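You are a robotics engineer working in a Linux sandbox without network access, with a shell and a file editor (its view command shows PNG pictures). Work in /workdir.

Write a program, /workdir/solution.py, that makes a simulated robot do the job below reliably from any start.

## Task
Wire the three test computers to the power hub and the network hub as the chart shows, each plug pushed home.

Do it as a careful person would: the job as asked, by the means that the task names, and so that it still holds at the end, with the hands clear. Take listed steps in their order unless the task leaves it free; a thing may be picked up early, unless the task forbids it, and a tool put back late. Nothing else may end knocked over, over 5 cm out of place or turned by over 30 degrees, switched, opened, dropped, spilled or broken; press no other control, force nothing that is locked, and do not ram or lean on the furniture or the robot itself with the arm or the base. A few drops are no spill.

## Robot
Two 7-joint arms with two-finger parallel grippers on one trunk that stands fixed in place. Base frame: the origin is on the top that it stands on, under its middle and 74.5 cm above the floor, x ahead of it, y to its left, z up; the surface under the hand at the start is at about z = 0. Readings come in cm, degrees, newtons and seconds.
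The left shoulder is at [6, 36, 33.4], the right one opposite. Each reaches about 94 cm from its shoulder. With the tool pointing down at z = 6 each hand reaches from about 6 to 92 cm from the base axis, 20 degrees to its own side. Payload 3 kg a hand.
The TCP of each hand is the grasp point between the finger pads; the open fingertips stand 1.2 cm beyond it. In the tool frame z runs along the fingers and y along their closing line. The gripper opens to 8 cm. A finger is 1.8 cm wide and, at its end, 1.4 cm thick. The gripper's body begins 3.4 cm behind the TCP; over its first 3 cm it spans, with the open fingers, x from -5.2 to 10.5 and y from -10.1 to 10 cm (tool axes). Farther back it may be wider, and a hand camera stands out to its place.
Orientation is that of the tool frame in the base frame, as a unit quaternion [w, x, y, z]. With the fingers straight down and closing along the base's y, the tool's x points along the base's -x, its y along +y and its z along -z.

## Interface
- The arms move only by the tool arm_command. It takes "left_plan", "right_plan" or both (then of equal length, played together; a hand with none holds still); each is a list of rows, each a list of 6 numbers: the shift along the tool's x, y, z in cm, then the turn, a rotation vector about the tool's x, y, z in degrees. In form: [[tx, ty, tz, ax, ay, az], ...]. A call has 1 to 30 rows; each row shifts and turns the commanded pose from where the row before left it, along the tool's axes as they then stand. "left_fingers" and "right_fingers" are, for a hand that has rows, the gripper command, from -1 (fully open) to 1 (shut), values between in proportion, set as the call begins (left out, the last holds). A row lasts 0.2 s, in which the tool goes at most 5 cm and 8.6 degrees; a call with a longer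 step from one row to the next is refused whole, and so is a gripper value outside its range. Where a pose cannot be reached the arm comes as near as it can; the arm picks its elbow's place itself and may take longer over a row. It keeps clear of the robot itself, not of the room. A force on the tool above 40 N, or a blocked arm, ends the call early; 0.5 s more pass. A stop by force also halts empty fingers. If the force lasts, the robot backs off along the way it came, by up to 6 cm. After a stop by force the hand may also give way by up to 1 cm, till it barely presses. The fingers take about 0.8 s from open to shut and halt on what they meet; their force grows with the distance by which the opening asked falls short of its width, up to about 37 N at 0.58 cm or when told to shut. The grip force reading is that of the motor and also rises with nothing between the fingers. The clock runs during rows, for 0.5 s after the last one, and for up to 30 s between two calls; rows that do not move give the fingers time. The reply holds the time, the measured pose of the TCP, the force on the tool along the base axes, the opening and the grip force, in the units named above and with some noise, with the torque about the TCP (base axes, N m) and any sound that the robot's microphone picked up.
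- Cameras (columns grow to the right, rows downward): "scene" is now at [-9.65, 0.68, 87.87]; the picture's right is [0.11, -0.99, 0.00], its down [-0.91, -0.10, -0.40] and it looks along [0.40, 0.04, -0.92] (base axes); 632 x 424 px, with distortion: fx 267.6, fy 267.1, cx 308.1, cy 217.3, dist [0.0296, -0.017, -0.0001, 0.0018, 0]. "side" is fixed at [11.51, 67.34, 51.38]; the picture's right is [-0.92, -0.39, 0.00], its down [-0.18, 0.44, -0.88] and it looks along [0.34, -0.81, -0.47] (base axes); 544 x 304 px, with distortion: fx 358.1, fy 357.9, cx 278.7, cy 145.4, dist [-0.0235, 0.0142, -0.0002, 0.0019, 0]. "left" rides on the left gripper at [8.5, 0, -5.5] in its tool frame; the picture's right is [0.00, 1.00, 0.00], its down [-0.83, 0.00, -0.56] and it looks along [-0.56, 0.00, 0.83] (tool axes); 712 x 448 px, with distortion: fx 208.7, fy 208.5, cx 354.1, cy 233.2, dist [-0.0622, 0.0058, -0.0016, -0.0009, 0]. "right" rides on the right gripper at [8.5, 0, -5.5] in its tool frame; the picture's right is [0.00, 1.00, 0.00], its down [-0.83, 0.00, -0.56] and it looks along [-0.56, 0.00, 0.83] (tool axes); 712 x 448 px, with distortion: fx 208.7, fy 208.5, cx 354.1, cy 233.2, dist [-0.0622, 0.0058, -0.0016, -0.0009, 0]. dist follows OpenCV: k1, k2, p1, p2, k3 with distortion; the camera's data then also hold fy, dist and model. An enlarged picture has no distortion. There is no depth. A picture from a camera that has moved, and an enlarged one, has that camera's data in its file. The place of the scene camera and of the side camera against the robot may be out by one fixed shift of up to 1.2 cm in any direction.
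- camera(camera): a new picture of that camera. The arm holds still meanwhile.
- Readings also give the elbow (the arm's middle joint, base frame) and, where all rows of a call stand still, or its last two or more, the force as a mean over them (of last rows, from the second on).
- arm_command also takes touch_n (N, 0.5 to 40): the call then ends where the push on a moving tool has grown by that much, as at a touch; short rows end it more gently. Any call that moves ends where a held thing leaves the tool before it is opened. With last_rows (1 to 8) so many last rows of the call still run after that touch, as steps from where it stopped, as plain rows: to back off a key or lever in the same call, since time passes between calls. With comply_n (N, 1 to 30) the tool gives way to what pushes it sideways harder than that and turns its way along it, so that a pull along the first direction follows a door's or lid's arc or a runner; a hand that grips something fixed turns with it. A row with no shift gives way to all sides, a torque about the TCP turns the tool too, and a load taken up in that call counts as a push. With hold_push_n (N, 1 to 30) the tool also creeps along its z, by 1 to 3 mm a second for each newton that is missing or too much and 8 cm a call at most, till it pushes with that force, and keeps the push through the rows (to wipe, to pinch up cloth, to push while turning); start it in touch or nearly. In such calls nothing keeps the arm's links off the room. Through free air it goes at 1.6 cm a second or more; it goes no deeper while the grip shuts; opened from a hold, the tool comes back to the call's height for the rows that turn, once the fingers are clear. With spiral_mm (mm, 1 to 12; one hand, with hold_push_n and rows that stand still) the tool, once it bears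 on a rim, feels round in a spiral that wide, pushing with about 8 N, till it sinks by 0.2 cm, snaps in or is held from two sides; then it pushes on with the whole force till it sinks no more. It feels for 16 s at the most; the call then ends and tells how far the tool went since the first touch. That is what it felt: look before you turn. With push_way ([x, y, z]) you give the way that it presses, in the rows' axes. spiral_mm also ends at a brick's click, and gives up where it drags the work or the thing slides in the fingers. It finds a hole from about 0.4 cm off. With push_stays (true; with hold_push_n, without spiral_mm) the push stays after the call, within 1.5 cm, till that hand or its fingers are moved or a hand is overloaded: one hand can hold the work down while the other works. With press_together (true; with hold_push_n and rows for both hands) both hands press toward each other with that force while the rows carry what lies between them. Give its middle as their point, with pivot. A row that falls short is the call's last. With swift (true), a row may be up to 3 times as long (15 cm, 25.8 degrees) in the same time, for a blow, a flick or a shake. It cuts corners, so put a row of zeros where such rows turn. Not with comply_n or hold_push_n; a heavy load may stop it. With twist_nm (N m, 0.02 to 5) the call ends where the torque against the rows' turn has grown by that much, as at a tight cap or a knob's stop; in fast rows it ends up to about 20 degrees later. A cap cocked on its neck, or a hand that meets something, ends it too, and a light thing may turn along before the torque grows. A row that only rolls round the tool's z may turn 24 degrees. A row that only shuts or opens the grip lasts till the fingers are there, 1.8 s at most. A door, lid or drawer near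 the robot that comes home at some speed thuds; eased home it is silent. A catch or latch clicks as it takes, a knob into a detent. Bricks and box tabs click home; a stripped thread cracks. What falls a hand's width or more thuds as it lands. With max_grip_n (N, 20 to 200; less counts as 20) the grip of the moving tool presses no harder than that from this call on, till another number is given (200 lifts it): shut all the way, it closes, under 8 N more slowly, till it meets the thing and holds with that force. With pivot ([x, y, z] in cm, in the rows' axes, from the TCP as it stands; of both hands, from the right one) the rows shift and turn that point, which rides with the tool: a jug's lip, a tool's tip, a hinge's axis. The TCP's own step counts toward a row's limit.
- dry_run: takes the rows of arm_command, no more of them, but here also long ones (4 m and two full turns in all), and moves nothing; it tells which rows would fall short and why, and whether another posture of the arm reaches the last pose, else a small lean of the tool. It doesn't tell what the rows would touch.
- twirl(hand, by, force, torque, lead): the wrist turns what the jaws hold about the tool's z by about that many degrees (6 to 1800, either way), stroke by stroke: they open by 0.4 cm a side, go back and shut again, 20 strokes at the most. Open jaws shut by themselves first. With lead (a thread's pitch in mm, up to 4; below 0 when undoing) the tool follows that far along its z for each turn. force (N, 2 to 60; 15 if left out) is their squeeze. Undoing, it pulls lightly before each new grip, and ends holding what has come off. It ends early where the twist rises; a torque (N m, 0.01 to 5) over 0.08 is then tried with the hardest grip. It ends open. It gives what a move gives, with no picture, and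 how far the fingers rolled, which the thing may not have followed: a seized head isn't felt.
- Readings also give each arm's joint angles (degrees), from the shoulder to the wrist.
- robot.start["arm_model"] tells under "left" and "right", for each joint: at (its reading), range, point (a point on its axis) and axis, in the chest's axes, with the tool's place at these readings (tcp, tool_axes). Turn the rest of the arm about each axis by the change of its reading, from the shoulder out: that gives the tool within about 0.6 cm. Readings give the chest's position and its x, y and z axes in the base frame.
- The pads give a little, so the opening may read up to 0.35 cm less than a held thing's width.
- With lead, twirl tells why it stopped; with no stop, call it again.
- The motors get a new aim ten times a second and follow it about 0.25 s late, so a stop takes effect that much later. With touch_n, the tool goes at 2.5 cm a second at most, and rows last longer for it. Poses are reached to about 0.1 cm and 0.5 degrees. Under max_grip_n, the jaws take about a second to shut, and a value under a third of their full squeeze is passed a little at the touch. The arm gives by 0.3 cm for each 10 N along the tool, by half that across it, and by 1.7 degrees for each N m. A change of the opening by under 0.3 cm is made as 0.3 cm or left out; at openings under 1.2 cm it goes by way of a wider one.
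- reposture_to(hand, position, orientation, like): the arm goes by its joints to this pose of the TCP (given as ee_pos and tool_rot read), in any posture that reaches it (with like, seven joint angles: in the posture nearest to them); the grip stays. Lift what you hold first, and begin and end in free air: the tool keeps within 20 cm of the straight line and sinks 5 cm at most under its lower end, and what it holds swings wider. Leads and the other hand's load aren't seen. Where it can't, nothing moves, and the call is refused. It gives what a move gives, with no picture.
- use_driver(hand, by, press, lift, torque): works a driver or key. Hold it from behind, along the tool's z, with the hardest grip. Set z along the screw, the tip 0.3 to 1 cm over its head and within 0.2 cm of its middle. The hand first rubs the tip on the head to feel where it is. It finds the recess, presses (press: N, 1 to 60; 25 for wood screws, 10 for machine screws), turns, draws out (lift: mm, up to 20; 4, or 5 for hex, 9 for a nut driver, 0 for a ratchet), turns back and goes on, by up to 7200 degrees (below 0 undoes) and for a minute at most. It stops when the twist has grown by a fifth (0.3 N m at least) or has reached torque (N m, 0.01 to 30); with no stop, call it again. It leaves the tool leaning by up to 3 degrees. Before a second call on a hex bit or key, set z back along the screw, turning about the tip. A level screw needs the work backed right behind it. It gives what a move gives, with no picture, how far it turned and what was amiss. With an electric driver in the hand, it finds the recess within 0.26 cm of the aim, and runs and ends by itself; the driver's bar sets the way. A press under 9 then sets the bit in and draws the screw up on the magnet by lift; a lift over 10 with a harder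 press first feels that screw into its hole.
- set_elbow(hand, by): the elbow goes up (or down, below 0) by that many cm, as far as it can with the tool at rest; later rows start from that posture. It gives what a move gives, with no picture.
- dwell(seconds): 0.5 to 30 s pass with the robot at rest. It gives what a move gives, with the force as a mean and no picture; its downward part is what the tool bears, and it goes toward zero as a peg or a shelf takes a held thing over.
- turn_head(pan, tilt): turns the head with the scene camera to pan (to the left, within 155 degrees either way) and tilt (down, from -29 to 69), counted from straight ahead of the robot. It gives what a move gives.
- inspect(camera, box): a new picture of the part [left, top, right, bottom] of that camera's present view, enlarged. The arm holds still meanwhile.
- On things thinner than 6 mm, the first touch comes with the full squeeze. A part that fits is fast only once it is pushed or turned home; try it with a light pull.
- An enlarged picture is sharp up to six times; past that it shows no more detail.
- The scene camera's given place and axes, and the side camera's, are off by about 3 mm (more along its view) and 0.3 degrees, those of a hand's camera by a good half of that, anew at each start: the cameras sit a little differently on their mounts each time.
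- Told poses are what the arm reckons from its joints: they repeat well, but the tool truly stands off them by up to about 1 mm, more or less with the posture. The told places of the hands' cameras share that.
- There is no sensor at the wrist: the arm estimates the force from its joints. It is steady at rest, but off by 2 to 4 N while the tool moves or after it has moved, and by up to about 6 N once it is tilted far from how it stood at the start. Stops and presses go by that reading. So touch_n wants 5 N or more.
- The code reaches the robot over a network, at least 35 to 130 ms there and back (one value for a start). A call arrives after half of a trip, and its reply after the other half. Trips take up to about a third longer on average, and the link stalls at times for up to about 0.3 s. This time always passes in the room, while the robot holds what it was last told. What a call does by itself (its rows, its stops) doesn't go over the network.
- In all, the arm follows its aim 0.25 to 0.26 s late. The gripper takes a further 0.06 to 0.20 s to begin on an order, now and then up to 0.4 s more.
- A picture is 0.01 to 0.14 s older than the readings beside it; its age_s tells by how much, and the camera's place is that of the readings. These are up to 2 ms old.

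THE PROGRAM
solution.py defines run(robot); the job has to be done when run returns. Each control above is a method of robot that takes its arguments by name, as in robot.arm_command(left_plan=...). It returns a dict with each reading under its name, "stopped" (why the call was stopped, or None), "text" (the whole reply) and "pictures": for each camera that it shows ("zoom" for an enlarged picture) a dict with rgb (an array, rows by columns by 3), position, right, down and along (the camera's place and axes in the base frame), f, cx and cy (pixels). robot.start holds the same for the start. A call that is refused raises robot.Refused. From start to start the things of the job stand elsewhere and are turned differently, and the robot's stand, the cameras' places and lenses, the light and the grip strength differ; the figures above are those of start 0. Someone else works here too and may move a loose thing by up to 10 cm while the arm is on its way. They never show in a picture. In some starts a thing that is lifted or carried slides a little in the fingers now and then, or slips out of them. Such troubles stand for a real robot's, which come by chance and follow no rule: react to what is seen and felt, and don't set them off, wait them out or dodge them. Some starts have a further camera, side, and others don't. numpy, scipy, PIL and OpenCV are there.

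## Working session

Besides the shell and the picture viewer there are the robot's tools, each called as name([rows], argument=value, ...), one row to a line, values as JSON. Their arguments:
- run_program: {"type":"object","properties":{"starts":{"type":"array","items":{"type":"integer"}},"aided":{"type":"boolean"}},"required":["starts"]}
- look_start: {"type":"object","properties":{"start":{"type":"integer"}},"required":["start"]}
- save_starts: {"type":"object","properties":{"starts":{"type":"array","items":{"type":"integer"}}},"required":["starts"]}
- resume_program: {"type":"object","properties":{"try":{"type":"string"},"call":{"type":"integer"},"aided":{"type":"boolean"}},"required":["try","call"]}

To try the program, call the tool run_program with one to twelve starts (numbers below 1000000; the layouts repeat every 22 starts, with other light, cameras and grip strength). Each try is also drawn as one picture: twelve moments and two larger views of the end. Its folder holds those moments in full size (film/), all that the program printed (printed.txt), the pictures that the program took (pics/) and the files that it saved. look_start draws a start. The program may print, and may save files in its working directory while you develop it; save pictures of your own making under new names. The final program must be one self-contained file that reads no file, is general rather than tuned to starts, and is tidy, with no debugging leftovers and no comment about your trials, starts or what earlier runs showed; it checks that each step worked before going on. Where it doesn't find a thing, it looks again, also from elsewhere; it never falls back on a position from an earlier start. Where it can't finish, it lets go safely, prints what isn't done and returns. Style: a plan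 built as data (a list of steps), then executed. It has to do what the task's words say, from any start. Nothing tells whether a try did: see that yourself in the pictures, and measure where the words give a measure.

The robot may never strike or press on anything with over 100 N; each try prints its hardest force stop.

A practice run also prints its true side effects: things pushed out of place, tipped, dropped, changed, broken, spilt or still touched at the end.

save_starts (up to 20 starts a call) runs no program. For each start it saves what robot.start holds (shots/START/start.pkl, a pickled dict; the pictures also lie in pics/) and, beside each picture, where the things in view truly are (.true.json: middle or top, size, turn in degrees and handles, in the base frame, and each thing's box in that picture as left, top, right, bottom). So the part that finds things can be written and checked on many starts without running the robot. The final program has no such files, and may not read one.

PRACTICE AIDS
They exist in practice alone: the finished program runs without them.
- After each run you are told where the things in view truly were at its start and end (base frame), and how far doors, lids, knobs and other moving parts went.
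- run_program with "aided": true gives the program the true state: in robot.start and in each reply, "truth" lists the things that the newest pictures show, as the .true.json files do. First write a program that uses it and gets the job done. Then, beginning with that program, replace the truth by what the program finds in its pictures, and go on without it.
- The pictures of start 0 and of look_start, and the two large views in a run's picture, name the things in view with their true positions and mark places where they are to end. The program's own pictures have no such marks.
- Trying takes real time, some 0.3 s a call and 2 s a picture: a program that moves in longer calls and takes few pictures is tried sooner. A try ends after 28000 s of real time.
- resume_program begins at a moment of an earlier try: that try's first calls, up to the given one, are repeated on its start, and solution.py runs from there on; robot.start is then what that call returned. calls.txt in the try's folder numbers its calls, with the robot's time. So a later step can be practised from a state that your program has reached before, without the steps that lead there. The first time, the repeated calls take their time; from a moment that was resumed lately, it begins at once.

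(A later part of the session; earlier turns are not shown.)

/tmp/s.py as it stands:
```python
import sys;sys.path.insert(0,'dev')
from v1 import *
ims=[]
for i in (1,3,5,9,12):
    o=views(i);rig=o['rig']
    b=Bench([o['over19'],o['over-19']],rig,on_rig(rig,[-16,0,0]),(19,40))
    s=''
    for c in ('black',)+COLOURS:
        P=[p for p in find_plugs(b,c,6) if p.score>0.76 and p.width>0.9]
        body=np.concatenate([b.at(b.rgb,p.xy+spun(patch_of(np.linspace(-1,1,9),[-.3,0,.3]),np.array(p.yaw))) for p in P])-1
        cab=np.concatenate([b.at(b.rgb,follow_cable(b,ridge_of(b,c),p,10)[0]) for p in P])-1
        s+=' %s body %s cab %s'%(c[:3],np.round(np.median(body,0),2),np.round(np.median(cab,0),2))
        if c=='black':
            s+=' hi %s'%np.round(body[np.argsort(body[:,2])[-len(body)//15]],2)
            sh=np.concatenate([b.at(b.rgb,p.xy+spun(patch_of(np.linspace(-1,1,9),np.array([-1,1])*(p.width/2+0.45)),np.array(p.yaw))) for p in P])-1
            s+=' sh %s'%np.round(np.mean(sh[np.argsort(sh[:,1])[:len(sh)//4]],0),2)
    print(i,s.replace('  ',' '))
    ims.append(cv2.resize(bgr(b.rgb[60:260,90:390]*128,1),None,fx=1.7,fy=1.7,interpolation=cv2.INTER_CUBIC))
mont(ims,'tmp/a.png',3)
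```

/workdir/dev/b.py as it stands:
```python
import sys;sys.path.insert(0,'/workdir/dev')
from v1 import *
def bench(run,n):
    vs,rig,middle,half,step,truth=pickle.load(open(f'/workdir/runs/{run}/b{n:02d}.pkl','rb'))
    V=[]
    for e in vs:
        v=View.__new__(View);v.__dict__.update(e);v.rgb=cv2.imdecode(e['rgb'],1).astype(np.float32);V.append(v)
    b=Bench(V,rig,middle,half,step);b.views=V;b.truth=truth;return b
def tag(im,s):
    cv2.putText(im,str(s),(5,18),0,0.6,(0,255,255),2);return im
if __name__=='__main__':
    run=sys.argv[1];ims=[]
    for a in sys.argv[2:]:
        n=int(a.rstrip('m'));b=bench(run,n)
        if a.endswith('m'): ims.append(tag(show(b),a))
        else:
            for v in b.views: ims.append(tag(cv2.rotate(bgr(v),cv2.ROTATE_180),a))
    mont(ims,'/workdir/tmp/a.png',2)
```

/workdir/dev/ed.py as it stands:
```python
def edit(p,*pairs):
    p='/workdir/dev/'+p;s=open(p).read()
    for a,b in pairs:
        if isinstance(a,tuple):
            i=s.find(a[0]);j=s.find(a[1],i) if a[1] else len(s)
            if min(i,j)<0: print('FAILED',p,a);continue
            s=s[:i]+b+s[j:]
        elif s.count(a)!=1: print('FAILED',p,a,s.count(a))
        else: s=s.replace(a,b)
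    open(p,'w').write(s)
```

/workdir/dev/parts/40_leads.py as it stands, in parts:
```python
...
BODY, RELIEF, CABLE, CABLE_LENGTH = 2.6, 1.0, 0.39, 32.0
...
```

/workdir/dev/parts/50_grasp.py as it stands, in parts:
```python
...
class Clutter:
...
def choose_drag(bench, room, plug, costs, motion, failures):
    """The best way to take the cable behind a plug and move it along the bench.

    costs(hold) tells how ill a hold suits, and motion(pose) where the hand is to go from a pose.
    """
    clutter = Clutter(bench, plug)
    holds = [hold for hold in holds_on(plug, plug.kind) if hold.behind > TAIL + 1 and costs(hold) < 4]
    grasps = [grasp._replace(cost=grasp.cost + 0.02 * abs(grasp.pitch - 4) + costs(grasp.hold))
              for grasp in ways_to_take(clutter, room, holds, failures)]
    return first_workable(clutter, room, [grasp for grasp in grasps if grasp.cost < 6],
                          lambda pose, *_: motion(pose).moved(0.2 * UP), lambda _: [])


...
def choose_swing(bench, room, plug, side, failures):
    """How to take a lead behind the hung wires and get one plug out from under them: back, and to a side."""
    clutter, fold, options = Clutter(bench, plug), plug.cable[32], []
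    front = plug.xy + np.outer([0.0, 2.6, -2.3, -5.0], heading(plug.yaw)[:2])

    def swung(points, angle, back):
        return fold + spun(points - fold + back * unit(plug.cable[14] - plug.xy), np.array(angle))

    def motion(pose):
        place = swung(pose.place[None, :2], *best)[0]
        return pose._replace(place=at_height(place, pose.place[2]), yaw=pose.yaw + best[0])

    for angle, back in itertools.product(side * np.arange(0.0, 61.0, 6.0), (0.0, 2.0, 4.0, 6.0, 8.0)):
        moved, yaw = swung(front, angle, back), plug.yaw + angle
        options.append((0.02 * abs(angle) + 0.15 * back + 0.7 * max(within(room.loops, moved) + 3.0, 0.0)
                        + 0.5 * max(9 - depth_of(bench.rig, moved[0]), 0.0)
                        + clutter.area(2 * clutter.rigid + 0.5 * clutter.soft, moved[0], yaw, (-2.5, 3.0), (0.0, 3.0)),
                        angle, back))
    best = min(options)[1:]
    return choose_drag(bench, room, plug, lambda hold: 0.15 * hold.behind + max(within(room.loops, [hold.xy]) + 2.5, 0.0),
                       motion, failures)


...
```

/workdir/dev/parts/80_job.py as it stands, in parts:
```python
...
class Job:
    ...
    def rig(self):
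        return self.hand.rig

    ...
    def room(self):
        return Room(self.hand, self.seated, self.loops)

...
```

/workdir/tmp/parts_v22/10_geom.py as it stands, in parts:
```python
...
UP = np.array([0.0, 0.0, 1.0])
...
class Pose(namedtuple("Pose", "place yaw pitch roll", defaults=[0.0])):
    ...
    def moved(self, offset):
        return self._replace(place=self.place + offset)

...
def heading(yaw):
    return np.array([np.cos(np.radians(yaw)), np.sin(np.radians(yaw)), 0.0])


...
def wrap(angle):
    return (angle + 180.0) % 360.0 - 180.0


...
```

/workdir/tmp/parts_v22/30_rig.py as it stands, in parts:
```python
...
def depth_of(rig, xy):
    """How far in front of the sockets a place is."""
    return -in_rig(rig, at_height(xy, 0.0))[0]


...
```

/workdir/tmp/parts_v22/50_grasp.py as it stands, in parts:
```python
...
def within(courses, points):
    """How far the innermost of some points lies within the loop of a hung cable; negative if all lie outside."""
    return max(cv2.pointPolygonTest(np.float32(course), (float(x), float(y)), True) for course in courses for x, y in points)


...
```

View /workdir/tmp/a.png

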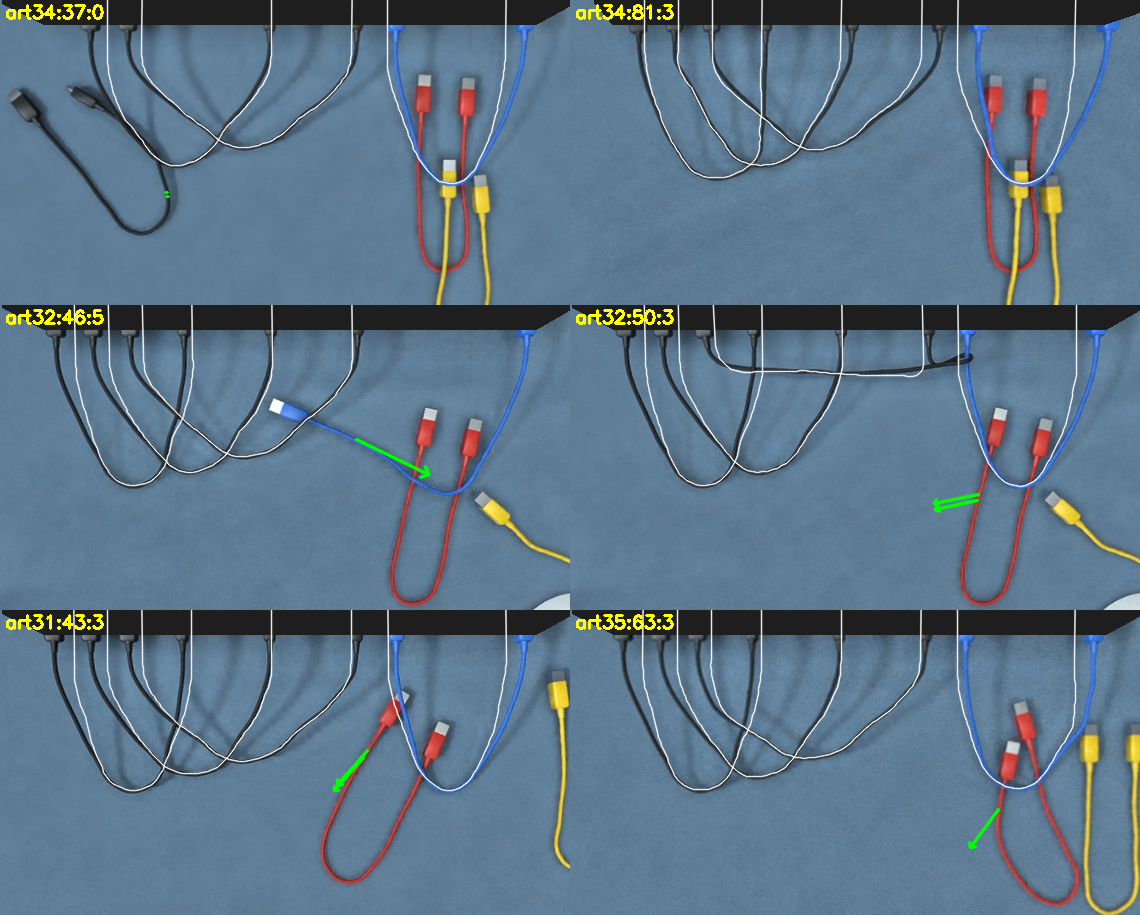

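```bash
cd /workdir; cat > tmp/e.py <<'EOF'
from ed import edit
edit('parts/50_grasp.py',
('motion(pose).moved(0.2 * UP)','motion(pose).moved(0.5 * UP)'),
('front = plug.xy + np.outer([0.0, 2.6, -2.3, -5.0], heading(plug.yaw)[:2])','front = np.array([plug.xy, plug.xy + BODY * heading(plug.yaw)[:2], *plug.cable[:13:3]])'),
('itertools.product(side * np.arange(0.0, 61.0, 6.0), (0.0, 2.0, 4.0, 6.0, 8.0)):','itertools.product(np.arange(-60.0, 61.0, 6.0), (0.0, 2.0, 4.0, 6.0, 8.0)):'),
('''0.02 * abs(angle) + 0.15 * back + 0.7 * max(within(room.loops, moved) + 3.0, 0.0)
''','''0.03 * abs(angle) - 0.01 * side * angle + 0.15 * back
                        + np.interp(within(room.loops, moved), [-3.0, -1.8, 8.0], [0.0, 0.5, 12.0])
'''),
('''    best = min(options)[1:]
    return choose_drag(''','''    best = min(options)[1:]
    if not any(best):
        return None
    return choose_drag('''),
)
EOF
cd dev; PYTHONPATH=. python ../tmp/e.py; ./build.sh; cd ..; python tmp/t14.py 027_start34:37:0 027_start34:81:3 027_start32:46:5 027_start32:50:3 027_start31:43:3 026_start35:63:3
```

```text
2112 solution.py
027_start34:37:0 [('red 5 V', np.float64(1.0), True), ('POWER 1', np.float64(6.7), False)]
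   right G([ 27.7 -19.7   1.5] y12 p-16 r0 o2.0 b13.3 c2.6) leave [ 28.3 -16.9   2. ] 48
   left G([ 27.5 -19.7   1.4] y12 p-4 r0 o2.0 b13.3 c2.4) leave [ 28.1 -17.    1.9] 48
027_start34:81:3 [('red NET', np.float64(1.2), True), ('NETWORK 1', np.float64(8.3), False)]
   right None None None
   left None None None
027_start32:46:5 [('blue NET', 0.0, True)]
   right G([ 27.7 -14.9   1.5] y58 p-16 r0 o2.0 b8.3 c1.6) leave [ 23.8 -13.9   2. ] 82
   left G([ 28.4 -14.2   1.5] y-273 p20 r0 o2.8 b6.8 c2.3) leave [ 24.1 -13.    2. ] -249
027_start32:50:3 [('red NET', np.float64(1.2), True), ('NETWORK 1', np.float64(9.4), False)]
   right G([ 23.  -19.    1.6] y-16 p-30 r-0 o2.0 b6.8 c1.7) leave [ 22.1 -14.5   2.1] 8
   left G([ 22.4 -18.8   1.4] y-16 p4 r-0 o2.0 b6.8 c1.0) leave [ 21.5 -14.6   1.9] 8
027_start31:43:3 [('red NET', np.float64(1.1), True), ('NETWORK 1', np.float64(6.9), False)]
   right G([ 32.2 -19.3   1.5] y-32 p-10 r-0 o2.0 b5.3 c1.1) leave [ 28.8 -16.4   2. ] -26
   left G([ 32.9 -19.7   1.4] y-32 p4 r-0 o2.0 b4.3 c0.6) leave [ 29.5 -16.8   1.9] -26
026_start35:63:3 [('red NET', np.float64(1.1), True), ('NETWORK 1', np.float64(9.8), False)]
   right None None None
   left G([ 27.  -25.9   1.4] y-9 p-4 r-0 o2.0 b4.3 c0.9) leave [ 23.3 -23.1   1.9] 15
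```

```bash
cd /workdir; cat > tmp/e.py <<'EOF'
from ed import edit
edit('parts/50_grasp.py',
('''                        + 0.5 * max(9 - depth_of(bench.rig, moved[0]), 0.0)
''','''                        + 0.5 * max(9 - depth_of(bench.rig, moved[0]), 0.0) + 0.02 * max(abs(wrap(yaw - bench.rig[3])) - 65, 0)
'''),
)
EOF
cd dev; PYTHONPATH=. python ../tmp/e.py; ./build.sh
```

```text
2112 solution.py
```

run_program(starts=[45,27,30,38,42,37])

```text
start 45: the program ran to its end; ended at 879 s after 504 calls; force stops 0; side effects: none; picture: runs/028_start45/film.png
truly, at the start (base frame, cm): power lead middle [23.4, 7.6, 0.4]; flat power plug middle [32.0, 14.2, 0.5], turned -65.0 degrees; round power plug middle [32.3, 9.6, 0.6], turned -58.0 degrees; power lead middle [31.2, 8.5, 0.8]; flat power plug middle [40.9, 8.4, 0.5], turned -99.0 degrees; round power plug middle [40.1, 3.8, 0.6], turned -99.0 degrees; power lead middle [26.5, -0.2, 0.5]; flat power plug middle [36.3, -2.9, 0.5], turned -116.0 degrees; round power plug middle [34.0, -6.8, 0.6], turned -120.0 degrees; red patch lead middle [30.7, -29.6, 0.3]; red patch plug middle [40.2, -25.7, 0.6], turned -80.0 degrees; red patch plug middle [41.0, -30.2, 0.6], turned -81.0 degrees; yellow patch lead middle [23.5, -38.0, 0.3]; yellow patch plug middle [33.4, -35.3, 0.6], turned -88.0 degrees; yellow patch plug middle [33.6, -39.9, 0.6], turned -88.0 degrees; blue patch lead middle [29.1, -11.3, 0.3]
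truly, at the end (base frame, cm): power lead middle [35.2, 2.6, 2.3]; flat power plug middle [44.2, 9.6, 4.2], turned -90.0 degrees; round power plug middle [44.2, -2.2, 4.2], turned -91.0 degrees; power lead middle [36.5, -3.7, 2.8]; flat power plug middle [44.1, 6.2, 4.2], turned -88.0 degrees; round power plug middle [44.2, -10.2, 4.2], turned -90.0 degrees; power lead middle [36.3, -7.6, 2.4]; flat power plug middle [44.1, 2.8, 4.2], turned -90.0 degrees; round power plug middle [44.2, -18.2, 4.2], turned -90.0 degrees; red patch lead middle [36.1, -16.2, 2.6]; red patch plug middle [44.4, -5.8, 4.2], turned -90.0 degrees; red patch plug middle [44.3, -26.8, 4.3], turned -90.0 degrees; yellow patch lead middle [35.3, -21.8, 2.7]; yellow patch plug middle [44.4, -13.8, 4.2], turned -90.0 degrees; yellow patch plug middle [44.4, -30.2, 4.2], turned -90.0 degrees; blue patch lead middle [34.9, -27.6, 2.3]
All six leads are in as the chart shows.

start 27: the program ran to its end; ended at 918 s after 520 calls; force stops 0; side effects: none; picture: runs/028_start27/film.png
truly, at the start (base frame, cm): power lead middle [13.8, 12.0, 0.3]; flat power plug middle [22.6, 16.9, 0.5], turned -74.0 degrees; round power plug middle [23.9, 12.5, 0.6], turned -74.0 degrees; power lead middle [25.5, 14.4, 0.5]; flat power plug middle [35.5, 14.1, 0.5], turned -107.0 degrees; round power plug middle [34.2, 9.7, 0.6], turned -107.0 degrees; power lead middle [23.0, 3.5, 0.3]; flat power plug middle [32.9, 1.6, 0.5], turned -113.0 degrees; round power plug middle [31.1, -2.6, 0.6], turned -113.0 degrees; red patch lead middle [15.3, -9.7, 0.3]; red patch plug middle [25.2, -6.9, 0.6], turned -88.0 degrees; red patch plug middle [25.4, -11.5, 0.6], turned -88.0 degrees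; yellow patch lead middle [28.3, -27.4, 1.7]; yellow patch plug middle [37.3, -31.2, 0.7], turned -134.0 degrees; yellow patch plug middle [35.8, -34.4, 0.8], turned -44.0 degrees; blue patch lead middle [25.2, -22.0, 0.4]
truly, at the end (base frame, cm): power lead middle [29.8, 8.6, 2.3]; flat power plug middle [39.2, 14.6, 4.2], turned -90.0 degrees; round power plug middle [39.1, 2.8, 4.1], turned -90.0 degrees; power lead middle [30.4, 2.9, 2.3]; flat power plug middle [39.1, 11.2, 4.2], turned -90.0 degrees; round power plug middle [39.2, -5.2, 4.2], turned -90.0 degrees; power lead middle [31.3, -2.7, 2.4]; flat power plug middle [39.2, 7.8, 4.2], turned -90.0 degrees; round power plug middle [39.2, -13.2, 4.2], turned -90.0 degrees; red patch lead middle [31.0, -11.3, 2.7]; red patch plug middle [39.4, -0.8, 4.2], turned -90.0 degrees; red patch plug middle [39.4, -21.8, 4.2], turned -90.0 degrees; yellow patch lead middle [27.6, -13.7, 1.7]; yellow patch plug middle [39.3, -8.8, 4.2], turned -90.0 degrees; yellow patch plug middle [28.8, -27.4, 1.3], turned -178.0 degrees; blue patch lead middle [30.0, -23.0, 1.8]
aborted

start 30: the program ran to its end; ended at 668 s after 403 calls; force stops 0; side effects: none; picture: runs/028_start30/film.png
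truly, at the start (base frame, cm): power lead middle [30.0, 22.3, 0.3]; flat power plug middle [39.6, 25.5, 0.5], turned -85.0 degrees; round power plug middle [40.1, 20.9, 0.6], turned -85.0 degrees; power lead middle [19.0, 7.6, 0.3]; flat power plug middle [29.0, 8.6, 0.5], turned -97.0 degrees; round power plug middle [28.4, 4.0, 0.6], turned -97.0 degrees; power lead middle [28.7, -6.0, 0.3]; flat power plug middle [36.0, -8.1, 0.5], turned -87.0 degrees; round power plug middle [36.2, -12.7, 0.6], turned -88.0 degrees; red patch lead middle [23.7, -19.2, 0.3]; red patch plug middle [33.9, -17.6, 0.6], turned -94.0 degrees; red patch plug middle [33.6, -22.2, 0.6], turned -94.0 degrees; yellow patch lead middle [23.1, -34.9, 0.3]; yellow patch plug middle [30.1, -27.4, 0.6], turned -56.0 degrees; yellow patch plug middle [32.7, -31.3, 0.6], turned -56.0 degrees; blue patch lead middle [18.8, -11.3, 0.3]
truly, at the end (base frame, cm): power lead middle [29.9, 8.7, 2.3]; flat power plug middle [39.2, 14.6, 4.2], turned -90.0 degrees; round power plug middle [39.2, 2.8, 4.2], turned -90.0 degrees; power lead middle [30.4, 3.0, 2.3]; flat power plug middle [39.2, 11.2, 4.2], turned -90.0 degrees; round power plug middle [39.2, -5.2, 4.2], turned -90.0 degrees; power lead middle [32.0, -1.5, 3.0]; flat power plug middle [39.2, 7.8, 4.2], turned -90.0 degrees; round power plug middle [39.2, -13.2, 4.2], turned -90.0 degrees; red patch lead middle [31.0, -11.2, 2.6]; red patch plug middle [39.4, -0.8, 4.2], turned -90.0 degrees; red patch plug middle [39.4, -21.8, 4.2], turned -90.0 degrees; yellow patch lead middle [30.3, -17.6, 2.6]; yellow patch plug middle [39.4, -8.8, 4.2], turned -90.0 degrees; yellow patch plug middle [39.3, -25.2, 4.3], turned -90.0 degrees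; blue patch lead middle [30.2, -21.2, 3.1]
All six leads are in as the chart shows.

start 38: the program ran to its end; ended at 827 s after 483 calls; force stops 0; side effects: none; picture: runs/028_start38/film.png
truly, at the start (base frame, cm): power lead middle [38.7, 2.7, 0.3]; flat power plug middle [45.0, 10.5, 0.5], turned -52.0 degrees; round power plug middle [47.9, 6.9, 0.6], turned -52.0 degrees; power lead middle [28.5, -8.4, 0.4]; flat power plug middle [38.3, -4.0, 0.5], turned -78.0 degrees; round power plug middle [37.9, -8.8, 0.6], turned -74.0 degrees; power lead middle [25.5, -14.1, 0.4]; flat power plug middle [34.8, -13.5, 0.5], turned -104.0 degrees; round power plug middle [35.4, -18.0, 0.6], turned -100.0 degrees; red patch lead middle [26.8, -37.8, 0.3]; red patch plug middle [36.3, -34.7, 0.6], turned -77.0 degrees; red patch plug middle [37.3, -39.2, 0.6], turned -77.0 degrees; yellow patch lead middle [18.5, -48.1, 0.3]; yellow patch plug middle [26.4, -41.5, 0.6], turned -63.0 degrees; yellow patch plug middle [28.5, -45.6, 0.6], turned -63.0 degrees; blue patch lead middle [30.1, -23.3, 0.3]
truly, at the end (base frame, cm): power lead middle [39.1, -14.6, 3.8]; flat power plug middle [44.1, -7.2, 4.1], turned -90.0 degrees; round power plug middle [44.1, -28.1, 4.1], turned -92.0 degrees; power lead middle [37.0, -5.3, 2.9]; flat power plug middle [44.1, -0.4, 4.2], turned -90.0 degrees; round power plug middle [44.2, -12.1, 4.2], turned -93.0 degrees; power lead middle [35.3, -12.0, 2.6]; flat power plug middle [44.1, -3.8, 4.2], turned -88.0 degrees; round power plug middle [44.2, -20.2, 4.1], turned -90.0 degrees; red patch lead middle [36.1, -25.9, 2.6]; red patch plug middle [44.4, -15.8, 4.2], turned -90.0 degrees;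 red patch plug middle [44.4, -36.8, 4.2], turned -90.0 degrees; yellow patch lead middle [37.5, -30.8, 2.9]; yellow patch plug middle [44.4, -23.8, 4.2], turned -90.0 degrees; yellow patch plug middle [44.4, -40.2, 4.2], turned -90.0 degrees; blue patch lead middle [34.9, -37.6, 2.3]
All six leads are in as the chart shows.

start 42: the program ran to its end; ended at 722 s after 441 calls; force stops 0; side effects: none; picture: runs/028_start42/film.png
truly, at the start (base frame, cm): power lead middle [23.0, 11.1, 0.3]; flat power plug middle [29.6, 18.8, 0.5], turned -54.0 degrees; round power plug middle [32.3, 15.1, 0.6], turned -54.0 degrees; power lead middle [21.3, 3.7, 0.3]; flat power plug middle [30.1, 8.7, 0.5], turned -73.0 degrees; round power plug middle [31.4, 4.3, 0.6], turned -73.0 degrees; power lead middle [19.3, -4.7, 0.3]; flat power plug middle [28.9, -1.5, 0.5], turned -85.0 degrees; round power plug middle [29.4, -6.1, 0.6], turned -85.0 degrees; red patch lead middle [21.9, -17.6, 0.4]; red patch plug middle [31.2, -19.9, 0.6], turned -122.0 degrees; red patch plug middle [31.1, -23.4, 0.6], turned -111.0 degrees; yellow patch lead middle [24.4, -36.8, 0.3]; yellow patch plug middle [34.2, -33.7, 0.6], turned -85.0 degrees; yellow patch plug middle [34.5, -38.3, 0.6], turned -85.0 degrees; blue patch lead middle [23.7, -12.5, 0.4]
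truly, at the end (base frame, cm): power lead middle [29.8, 8.7, 2.4]; flat power plug middle [39.2, 14.6, 4.2], turned -90.0 degrees; round power plug middle [39.2, 2.8, 4.2], turned -90.0 degrees; power lead middle [30.4, 2.9, 2.4]; flat power plug middle [39.1, 11.2, 4.3], turned -89.0 degrees; round power plug middle [39.1, -5.2, 4.1], turned -90.0 degrees; power lead middle [31.2, -2.5, 2.5]; flat power plug middle [39.1, 7.8, 4.1], turned -90.0 degrees; round power plug middle [39.2, -13.2, 4.2], turned -91.0 degrees; red patch lead middle [31.0, -11.4, 2.6]; red patch plug middle [39.3, -0.8, 4.2], turned -90.0 degrees; red patch plug middle [39.4, -21.8, 4.2], turned -90.0 degrees; yellow patch lead middle [30.3, -17.5, 2.5]; yellow patch plug middle [39.4, -8.8, 4.2], turned -90.0 degrees; yellow patch plug middle [39.4, -25.2, 4.2], turned -90.0 degrees; blue patch lead middle [30.3, -21.2, 2.6]
All six leads are in as the chart shows.

start 37: the program ran to its end; ended at 707 s after 413 calls; force stops 0; side effects: none; picture: runs/028_start37/film.png
truly, at the start (base frame, cm): power lead middle [31.1, 15.7, 0.3]; flat power plug middle [37.7, 23.4, 0.5], turned -54.0 degrees; round power plug middle [40.4, 19.7, 0.6], turned -54.0 degrees; power lead middle [14.5, 2.5, 0.4]; flat power plug middle [24.7, 2.6, 0.5], turned -102.0 degrees; round power plug middle [23.5, -1.9, 0.6], turned -103.0 degrees; power lead middle [23.3, -1.9, 0.3]; flat power plug middle [33.1, 0.7, 0.5], turned -88.0 degrees; round power plug middle [33.2, -3.9, 0.6], turned -88.0 degrees; red patch lead middle [20.8, -18.0, 0.3]; red patch plug middle [31.1, -17.4, 0.6], turned -100.0 degrees; red patch plug middle [30.3, -22.0, 0.6], turned -100.0 degrees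; yellow patch lead middle [27.9, -39.3, 0.3]; yellow patch plug middle [36.6, -33.7, 0.6], turned -70.0 degrees; yellow patch plug middle [38.1, -38.1, 0.6], turned -70.0 degrees; blue patch lead middle [22.1, -9.7, 0.3]
truly, at the end (base frame, cm): power lead middle [29.9, 8.6, 2.4]; flat power plug middle [39.2, 14.6, 4.2], turned -90.0 degrees; round power plug middle [39.2, 2.8, 4.2], turned -90.0 degrees; power lead middle [30.3, 3.0, 2.6]; flat power plug middle [39.2, 11.2, 4.2], turned -90.0 degrees; round power plug middle [39.2, -5.2, 4.2], turned -90.0 degrees; power lead middle [31.3, -2.7, 2.3]; flat power plug middle [39.2, 7.8, 4.2], turned -90.0 degrees; round power plug middle [39.2, -13.2, 4.2], turned -91.0 degrees; red patch lead middle [31.0, -11.2, 2.7]; red patch plug middle [39.4, -0.8, 4.2], turned -90.0 degrees; red patch plug middle [39.4, -21.8, 4.2], turned -90.0 degrees; yellow patch lead middle [30.2, -16.9, 2.6]; yellow patch plug middle [39.3, -8.8, 4.2], turned -90.0 degrees; yellow patch plug middle [39.3, -25.2, 4.2], turned -90.0 degrees; blue patch lead middle [29.8, -22.7, 2.3]
All six leads are in as the chart shows.
```

```bash
cd /workdir; python dev/s.py 028 | cut -c1-210; python dev/q.py 028_start27 0 36
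```

```text
== 028_start27 aborted
  jump#47 False 1.23 [70. 11. 13. 112. -10. 66. -35.] [68. 13. 14. 113. -10. 62. -35.] P([15.2 -19.9 28.] y-123 p-10 r0)
  #154 put_down P([27.6 9. 1.4] y0 p4 r0) 7.40 -> | <black round [34. 8.8] y-4 s0.94 w1.14> G([31.3 9. 1.4] y-4 p4 r-0 o2.3 b2.5 c4.1) leave yellow 5 V left
  #199 put_down P([17.8 9. 1.4] y0 p4 r0) 4.00 -> | <black round [23.4 12.] y14 s0.95 w1.15> G([20. 11. 1.4] y14 p4 r0 o2.0 b3.3 c4.3) leave red 5 V right
  regrip 43 [0.22 -0.79 4.] [-0.14 -0.27 -8.5]
  #352 pick_up -> False (0.07) 5.86 | <yellow patch [31.3 -31.] y-43 s0.87 w1.95> G([28.5 -28.6 1.5] y-27 p12 r-0 o1.7 b3.3 c12.8) in[-0.6 -1.1] yellow NET left
  #392 put_down P([25. -29.5 1.4] y-40 p4 r0) 4.00 -> 2. | <yellow patch [31.5 -30.9] y-45 s0.97 w1.50> G([26.5 -26.1 1.4] y-35 p4 r-0 o1.3 b6.8 c16.7) in[0.9 1.2] NETWORK 2 left
  #411 put_down P([20. -23.4 1.4] y-3 p-4 r0) 4.00 -> | <yellow patch [32.2 -29.6] y-26 s0.92 w1.50> G([22.7 -25.5 1.4] y-3 p-4 r-0 o1.7 b10.3 c10.1) in[-0.3 0.] leave yellow NET left
  regrip 72 [0.35 -0.9 12.] [1.12 0.08 7.1]
  #439 spirals 1 | <yellow patch [30.3 -26.5] y-15 s1.00 w1.44> G([30. -26.4 1.5] y-15 p12 r-0 o2.3 b0.0 direct c0.9) in[0.2 0.6] leave yellow NET left
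  #463 pick_up -> False () 6.04 2.75 | <yellow patch [23.9 -25.9] y-103 s1.00 w1.55> G([23.9 -25.7 1.4] y-103 p4 r-0 o2.4 b0.0 direct c0.8) in[-0.9 0.2] NETWORK 2 left
  #476 pick_up -> False () 5.96 2.72 | <yellow patch [24.6 -26.3] y-98 s1.00 w1.55> G([24.6 -26.1 1.4] y-98 p4 r-0 o2.4 b0.0 direct c0.7) in[-0.9 0.1] NETWORK 2 left
  #489 pick_up -> False () 5.83 2.59 | <yellow patch [25.8 -26.7] y-95 s1.00 w1.55> G([25.8 -26.4 1.5] y-95 p12 r-0 o2.4 b0.0 direct c1.0) in[-0.9 -0.2] NETWORK 2 left
  #502 pick_up -> False () 5.89 2.76 | <yellow patch [25.7 -27.] y-96 s1.00 w1.55> G([25.7 -26.7 1.5] y-96 p12 r-0 o2.4 b0.0 direct c3.4) in[-0.9 0.1] NETWORK 2 left
  #515 pick_up -> False () 5.94 2.68 | <yellow patch [27.6 -27.5] y-89 s1.00 w1.55> G([27.5 -27.2 1.4] y-79 p4 r-0 o2.7 b0.0 direct c1.0) in[-0.8 -0.5] NETWORK 2 left
  ABORT
   {'in': 11, 'sweep': 14, 'roll': 4, 'spiral': 1} True t=572 cpu=57
== 028_start30 All six leads are in as the chart shows.
  jump#34 False 2.95 [47. -0. 35. 130. 0. 40. -179.] [48. 5. 32. 132. -4. 34. -177.] P([14.3 -18.5 28.] y-260 p-10 r0)
  regrip 29 [0.22 -0.75 4.] [-0.06 0.01 4.7]
  jump#320 True 3.15 [57. 49. 23. 89. -19. 45. -61.] [49. 52. 34. 88. -30. 48. -56.] P([21.4 -32.8 7.4] y-148 p4 r0)
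  jump#321 True 14.29 [56. 38. 34. 77. -30. 77. -55.] [35. 71. 90. 73. -78. 103. -40.] P([21.4 -32.8 28.] y-148 p-10 r0)
  #382 spirals 1 | <yellow patch [30.8 -27.6] y-64 s0.79 w0.20> G([30.6 -27.5 1.6] y-54 p4 r5 o2.6 b0.0 direct c2.5) in[0.3 -2.4] NETWORK 2 left
  seat 68 yellow NET False
  #400 press_home yellow NET -> None
   {'in': 12, 'sweep': 1, 'roll': 6, 'spiral': 1} True t=640 cpu=59
== 028_start37 All six leads are in as the chart shows.
  jump#45 True 3.90 [62. 43. 22. 67. -25. 69. -114.] [49. 48. 44. 66. -42. 73. -108.] P([27.3 -37.7 28.] y-200 p-10 r0)
  regrip 15 [0.22 -0.81 4.] [0.42 -0.04 3.5]
  #229 pick_up -> False () 5.96 2.34 | <black round [28.8 -0.8] y-8 s0.84 w1.25> G([28.5 -0.7 1.4] y-8 p4 r-0 o2.1 b0.0 direct c0.6) in[0.5 -0.4] leave yellow 5 V right
  regrip 42 [0.08 -1.07 -4.] [-0.11 0.29 7.34]
  #257 spirals 1 | <black round [28.6 -2.3] y-60 s0.81 w1.10> G([28.5 -2.2 1.6] y-60 p-4 r5 o1.9 b0.0 direct c1.3) in[0.9 0.2] yellow 5 V right
  #339 spirals 1 | <yellow patch [30.6 -31.3] y19 s1.00 w1.45> G([30.4 -31.4 1.4] y19 p4 r0 o2.3 b0.0 direct c0.0) yellow NET left
   {'in': 12, 'sweep': 4, 'roll': 6, 'spiral': 2} True t=690 cpu=62
== 028_start38 All six leads are in as the chart shows.
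  jump#32 False 0.76 [25. 12. 53. 120. -11. 44. -188.] [26. 14. 52. 120. -12. 43. -187.] P([19.8 -22.4 28.] y-271 p-10 r0)
  regrip 10 [0.68 -0.87 -10.] [0.05 -0.21 -4.03]
  #83 spirals 1 | <blue patch [34.7 -28.] y-6 s1.00 w1.45> G([34. -27.9 1.5] y-6 p-10 r-0 o2.3 b0.7 direct c0.7) NETWORK 3 right
  #125 put_down P([29. -3. 1.4] y-0 p4 r0) 4.00 -> | <black round [36.6 -2.5] y35 s0.96 w1.19> G([33.6 -4.4 1.4] y38 p4 r0 o2.0 b3.3 c6.2) in[-0.2 0.2] blue 5 V right
  elbow (4.99 -46.80 64.19)
  #207 spirals 1 | <black flat [37.9 -4.2] y19 s0.89 w1.65> G([37.5 -4.3 1.5] y19 p20 r0 o2.5 b0.0 direct c0.3) POWER 1 right
  #222 put_down P([28.5 -6. 1.4] y-0 p4 r0) 4.00 -> 1.65 | <black round [41.9 -8.9] y-5 s0.80 w1.14> G([34.9 -8.2 1.4] y-9 p4 r-0 o2.0 b6.8 c5.7) red 5 V right
  elbow (4.51 -46.19 64.39)
  regrip 37 [0.22 -0.91 4.] [0.11 0.01 3.17]
  #261 pick_up -> False () 5.89 2.15 | <black flat [35.3 -12.] y-50 s0.84 w1.65> G([34.6 -11.2 1.5] y-50 p12 r-0 o2.5 b0.7 direct c1.2) in[-0.7 -0.2] POWER 2 left
  regrip 44 [0.22 -1.11 4.] [-0.47 -0.06 1.97]
  #288 spirals 1 | <black flat [36.4 -12.2] y-48 s0.87 w1.60> G([36.1 -12.1 1.6] y-48 p4 r5 o2.4 b0.0 direct c1.9) in[0.6 -1.1] POWER 2 left
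  #417 put_down P([28.7 -48.4 1.6] y-63 p-30 r0) 4.00 -> | <yellow patch [27.4 -37.3] y99 s1.00 w1.40> G([28.9 -44.3 1.6] y-63 p-30 r-0 o2.4 b6.8 back c7.6) leave yellow NET right
  #433 put_down P([34.2 -26. 1.6] y-58 p-22 r0) 4.00 -> | <yellow patch [26.5 -41.] y117 s1.00 w1.45> G([29.9 -47.2 1.6] y-58 p-22 r-0 o2.0 b6.8 back c7.2) yellow NET right
  regrip 74 [0.22 -0.92 4.] [-0.32 -0.12 -6.43]
  seat 83 blue 5 V False
  #480 press_home blue 5 V -> None
   {'in': 12, 'sweep': 4, 'roll': 7, 'spiral': 3} True t=790 cpu=75
== 028_start42 All six leads are in as the chart shows.
  regrip 9 [0.92 -0.82 4.] [0.01 0.1 3.5]
  regrip 29 [0.22 -0.98 4.] [-0.06 -0.17 -0.64]
  regrip 37 [0.22 -1.22 4.] [-0.35 0.14 1.88]
  #265 spirals 1 | <black flat [30.8 8.7] y47 s0.95 w1.65> G([30.6 8.6 1.6] y47 p4 r-5 o2.5 b0.0 direct c0.5) POWER 2 right
  regrip 49 [0.22 -1.1 4.] [0.04 -0.21 -0.1]
  #323 spirals 1 | <black flat [29.9 18.6] y57 s0.98 w1.60> G([29.8 18.4 1.6] y57 p4 r-5 o2.4 b0.0 direct c0.5) POWER 1 right
  seat 67 POWER 3 False
  #438 press_home POWER 3 -> None
   {'in': 12, 'sweep': 3, 'roll': 9, 'spiral': 2} True t=693 cpu=60
== 028_start45 All six leads are in as the chart shows.
  regrip 17 [0.22 -0.87 4.] [0.33 -0.05 -0.1]
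  regrip 26 [0.5 -1.1 20.] [0.18 -0.07 8.51]
  #173 spirals 1 | <black flat [43.3 -3.4] y-13 s0.72 w1.60> G([42.8 -3.4 1.5] y-5 p20 r-0 o2.7 b0.0 direct c0.4) POWER 3 left
  regrip 30 [0.35 -0.92 12.] [-0.1 0.2 7.43]
  #211 pick_up -> False (1.76) 5.99 | <black flat [35. 12.8] y64 s0.91 w1.59> G([34.9 12.6 1.4] y56 p4 r0 o2.7 b0.0 direct c0.1) POWER 2 right
  squared (1.58) 0.00
  #251 spirals 2 | <black flat [34.9 12.9] y69 s0.94 w1.60> G([34.7 12.7 1.4] y53 p4 r0 o3.0 b0.0 direct c2.9) POWER 2 right
  regrip 46 [0.22 -1.04 4.] [-0.12 0. 3.29]
  regrip 50 [0.22 -0.94 4.] [0.36 -0.1 0.44]
  #390 spirals 1 | <red patch [36.5 -28.9] y-68 s1.00 w1.45> G([36.3 -28.8 1.8] y-68 p4 r10 o2.3 b0.0 direct c1.0) NETWORK 1 left
  #490 spirals 1 | <yellow patch [31.7 -33.5] y-58 s1.00 w1.44> G([31.5 -33.1 1.8] y-38 p-22 r5 o3.0 b0.7 direct c2.8) in[-0. 0.] NETWORK 2 right
   {'in': 12, 'sweep': 1, 'roll': 7, 'spiral': 5} True t=863 cpu=80
30
```

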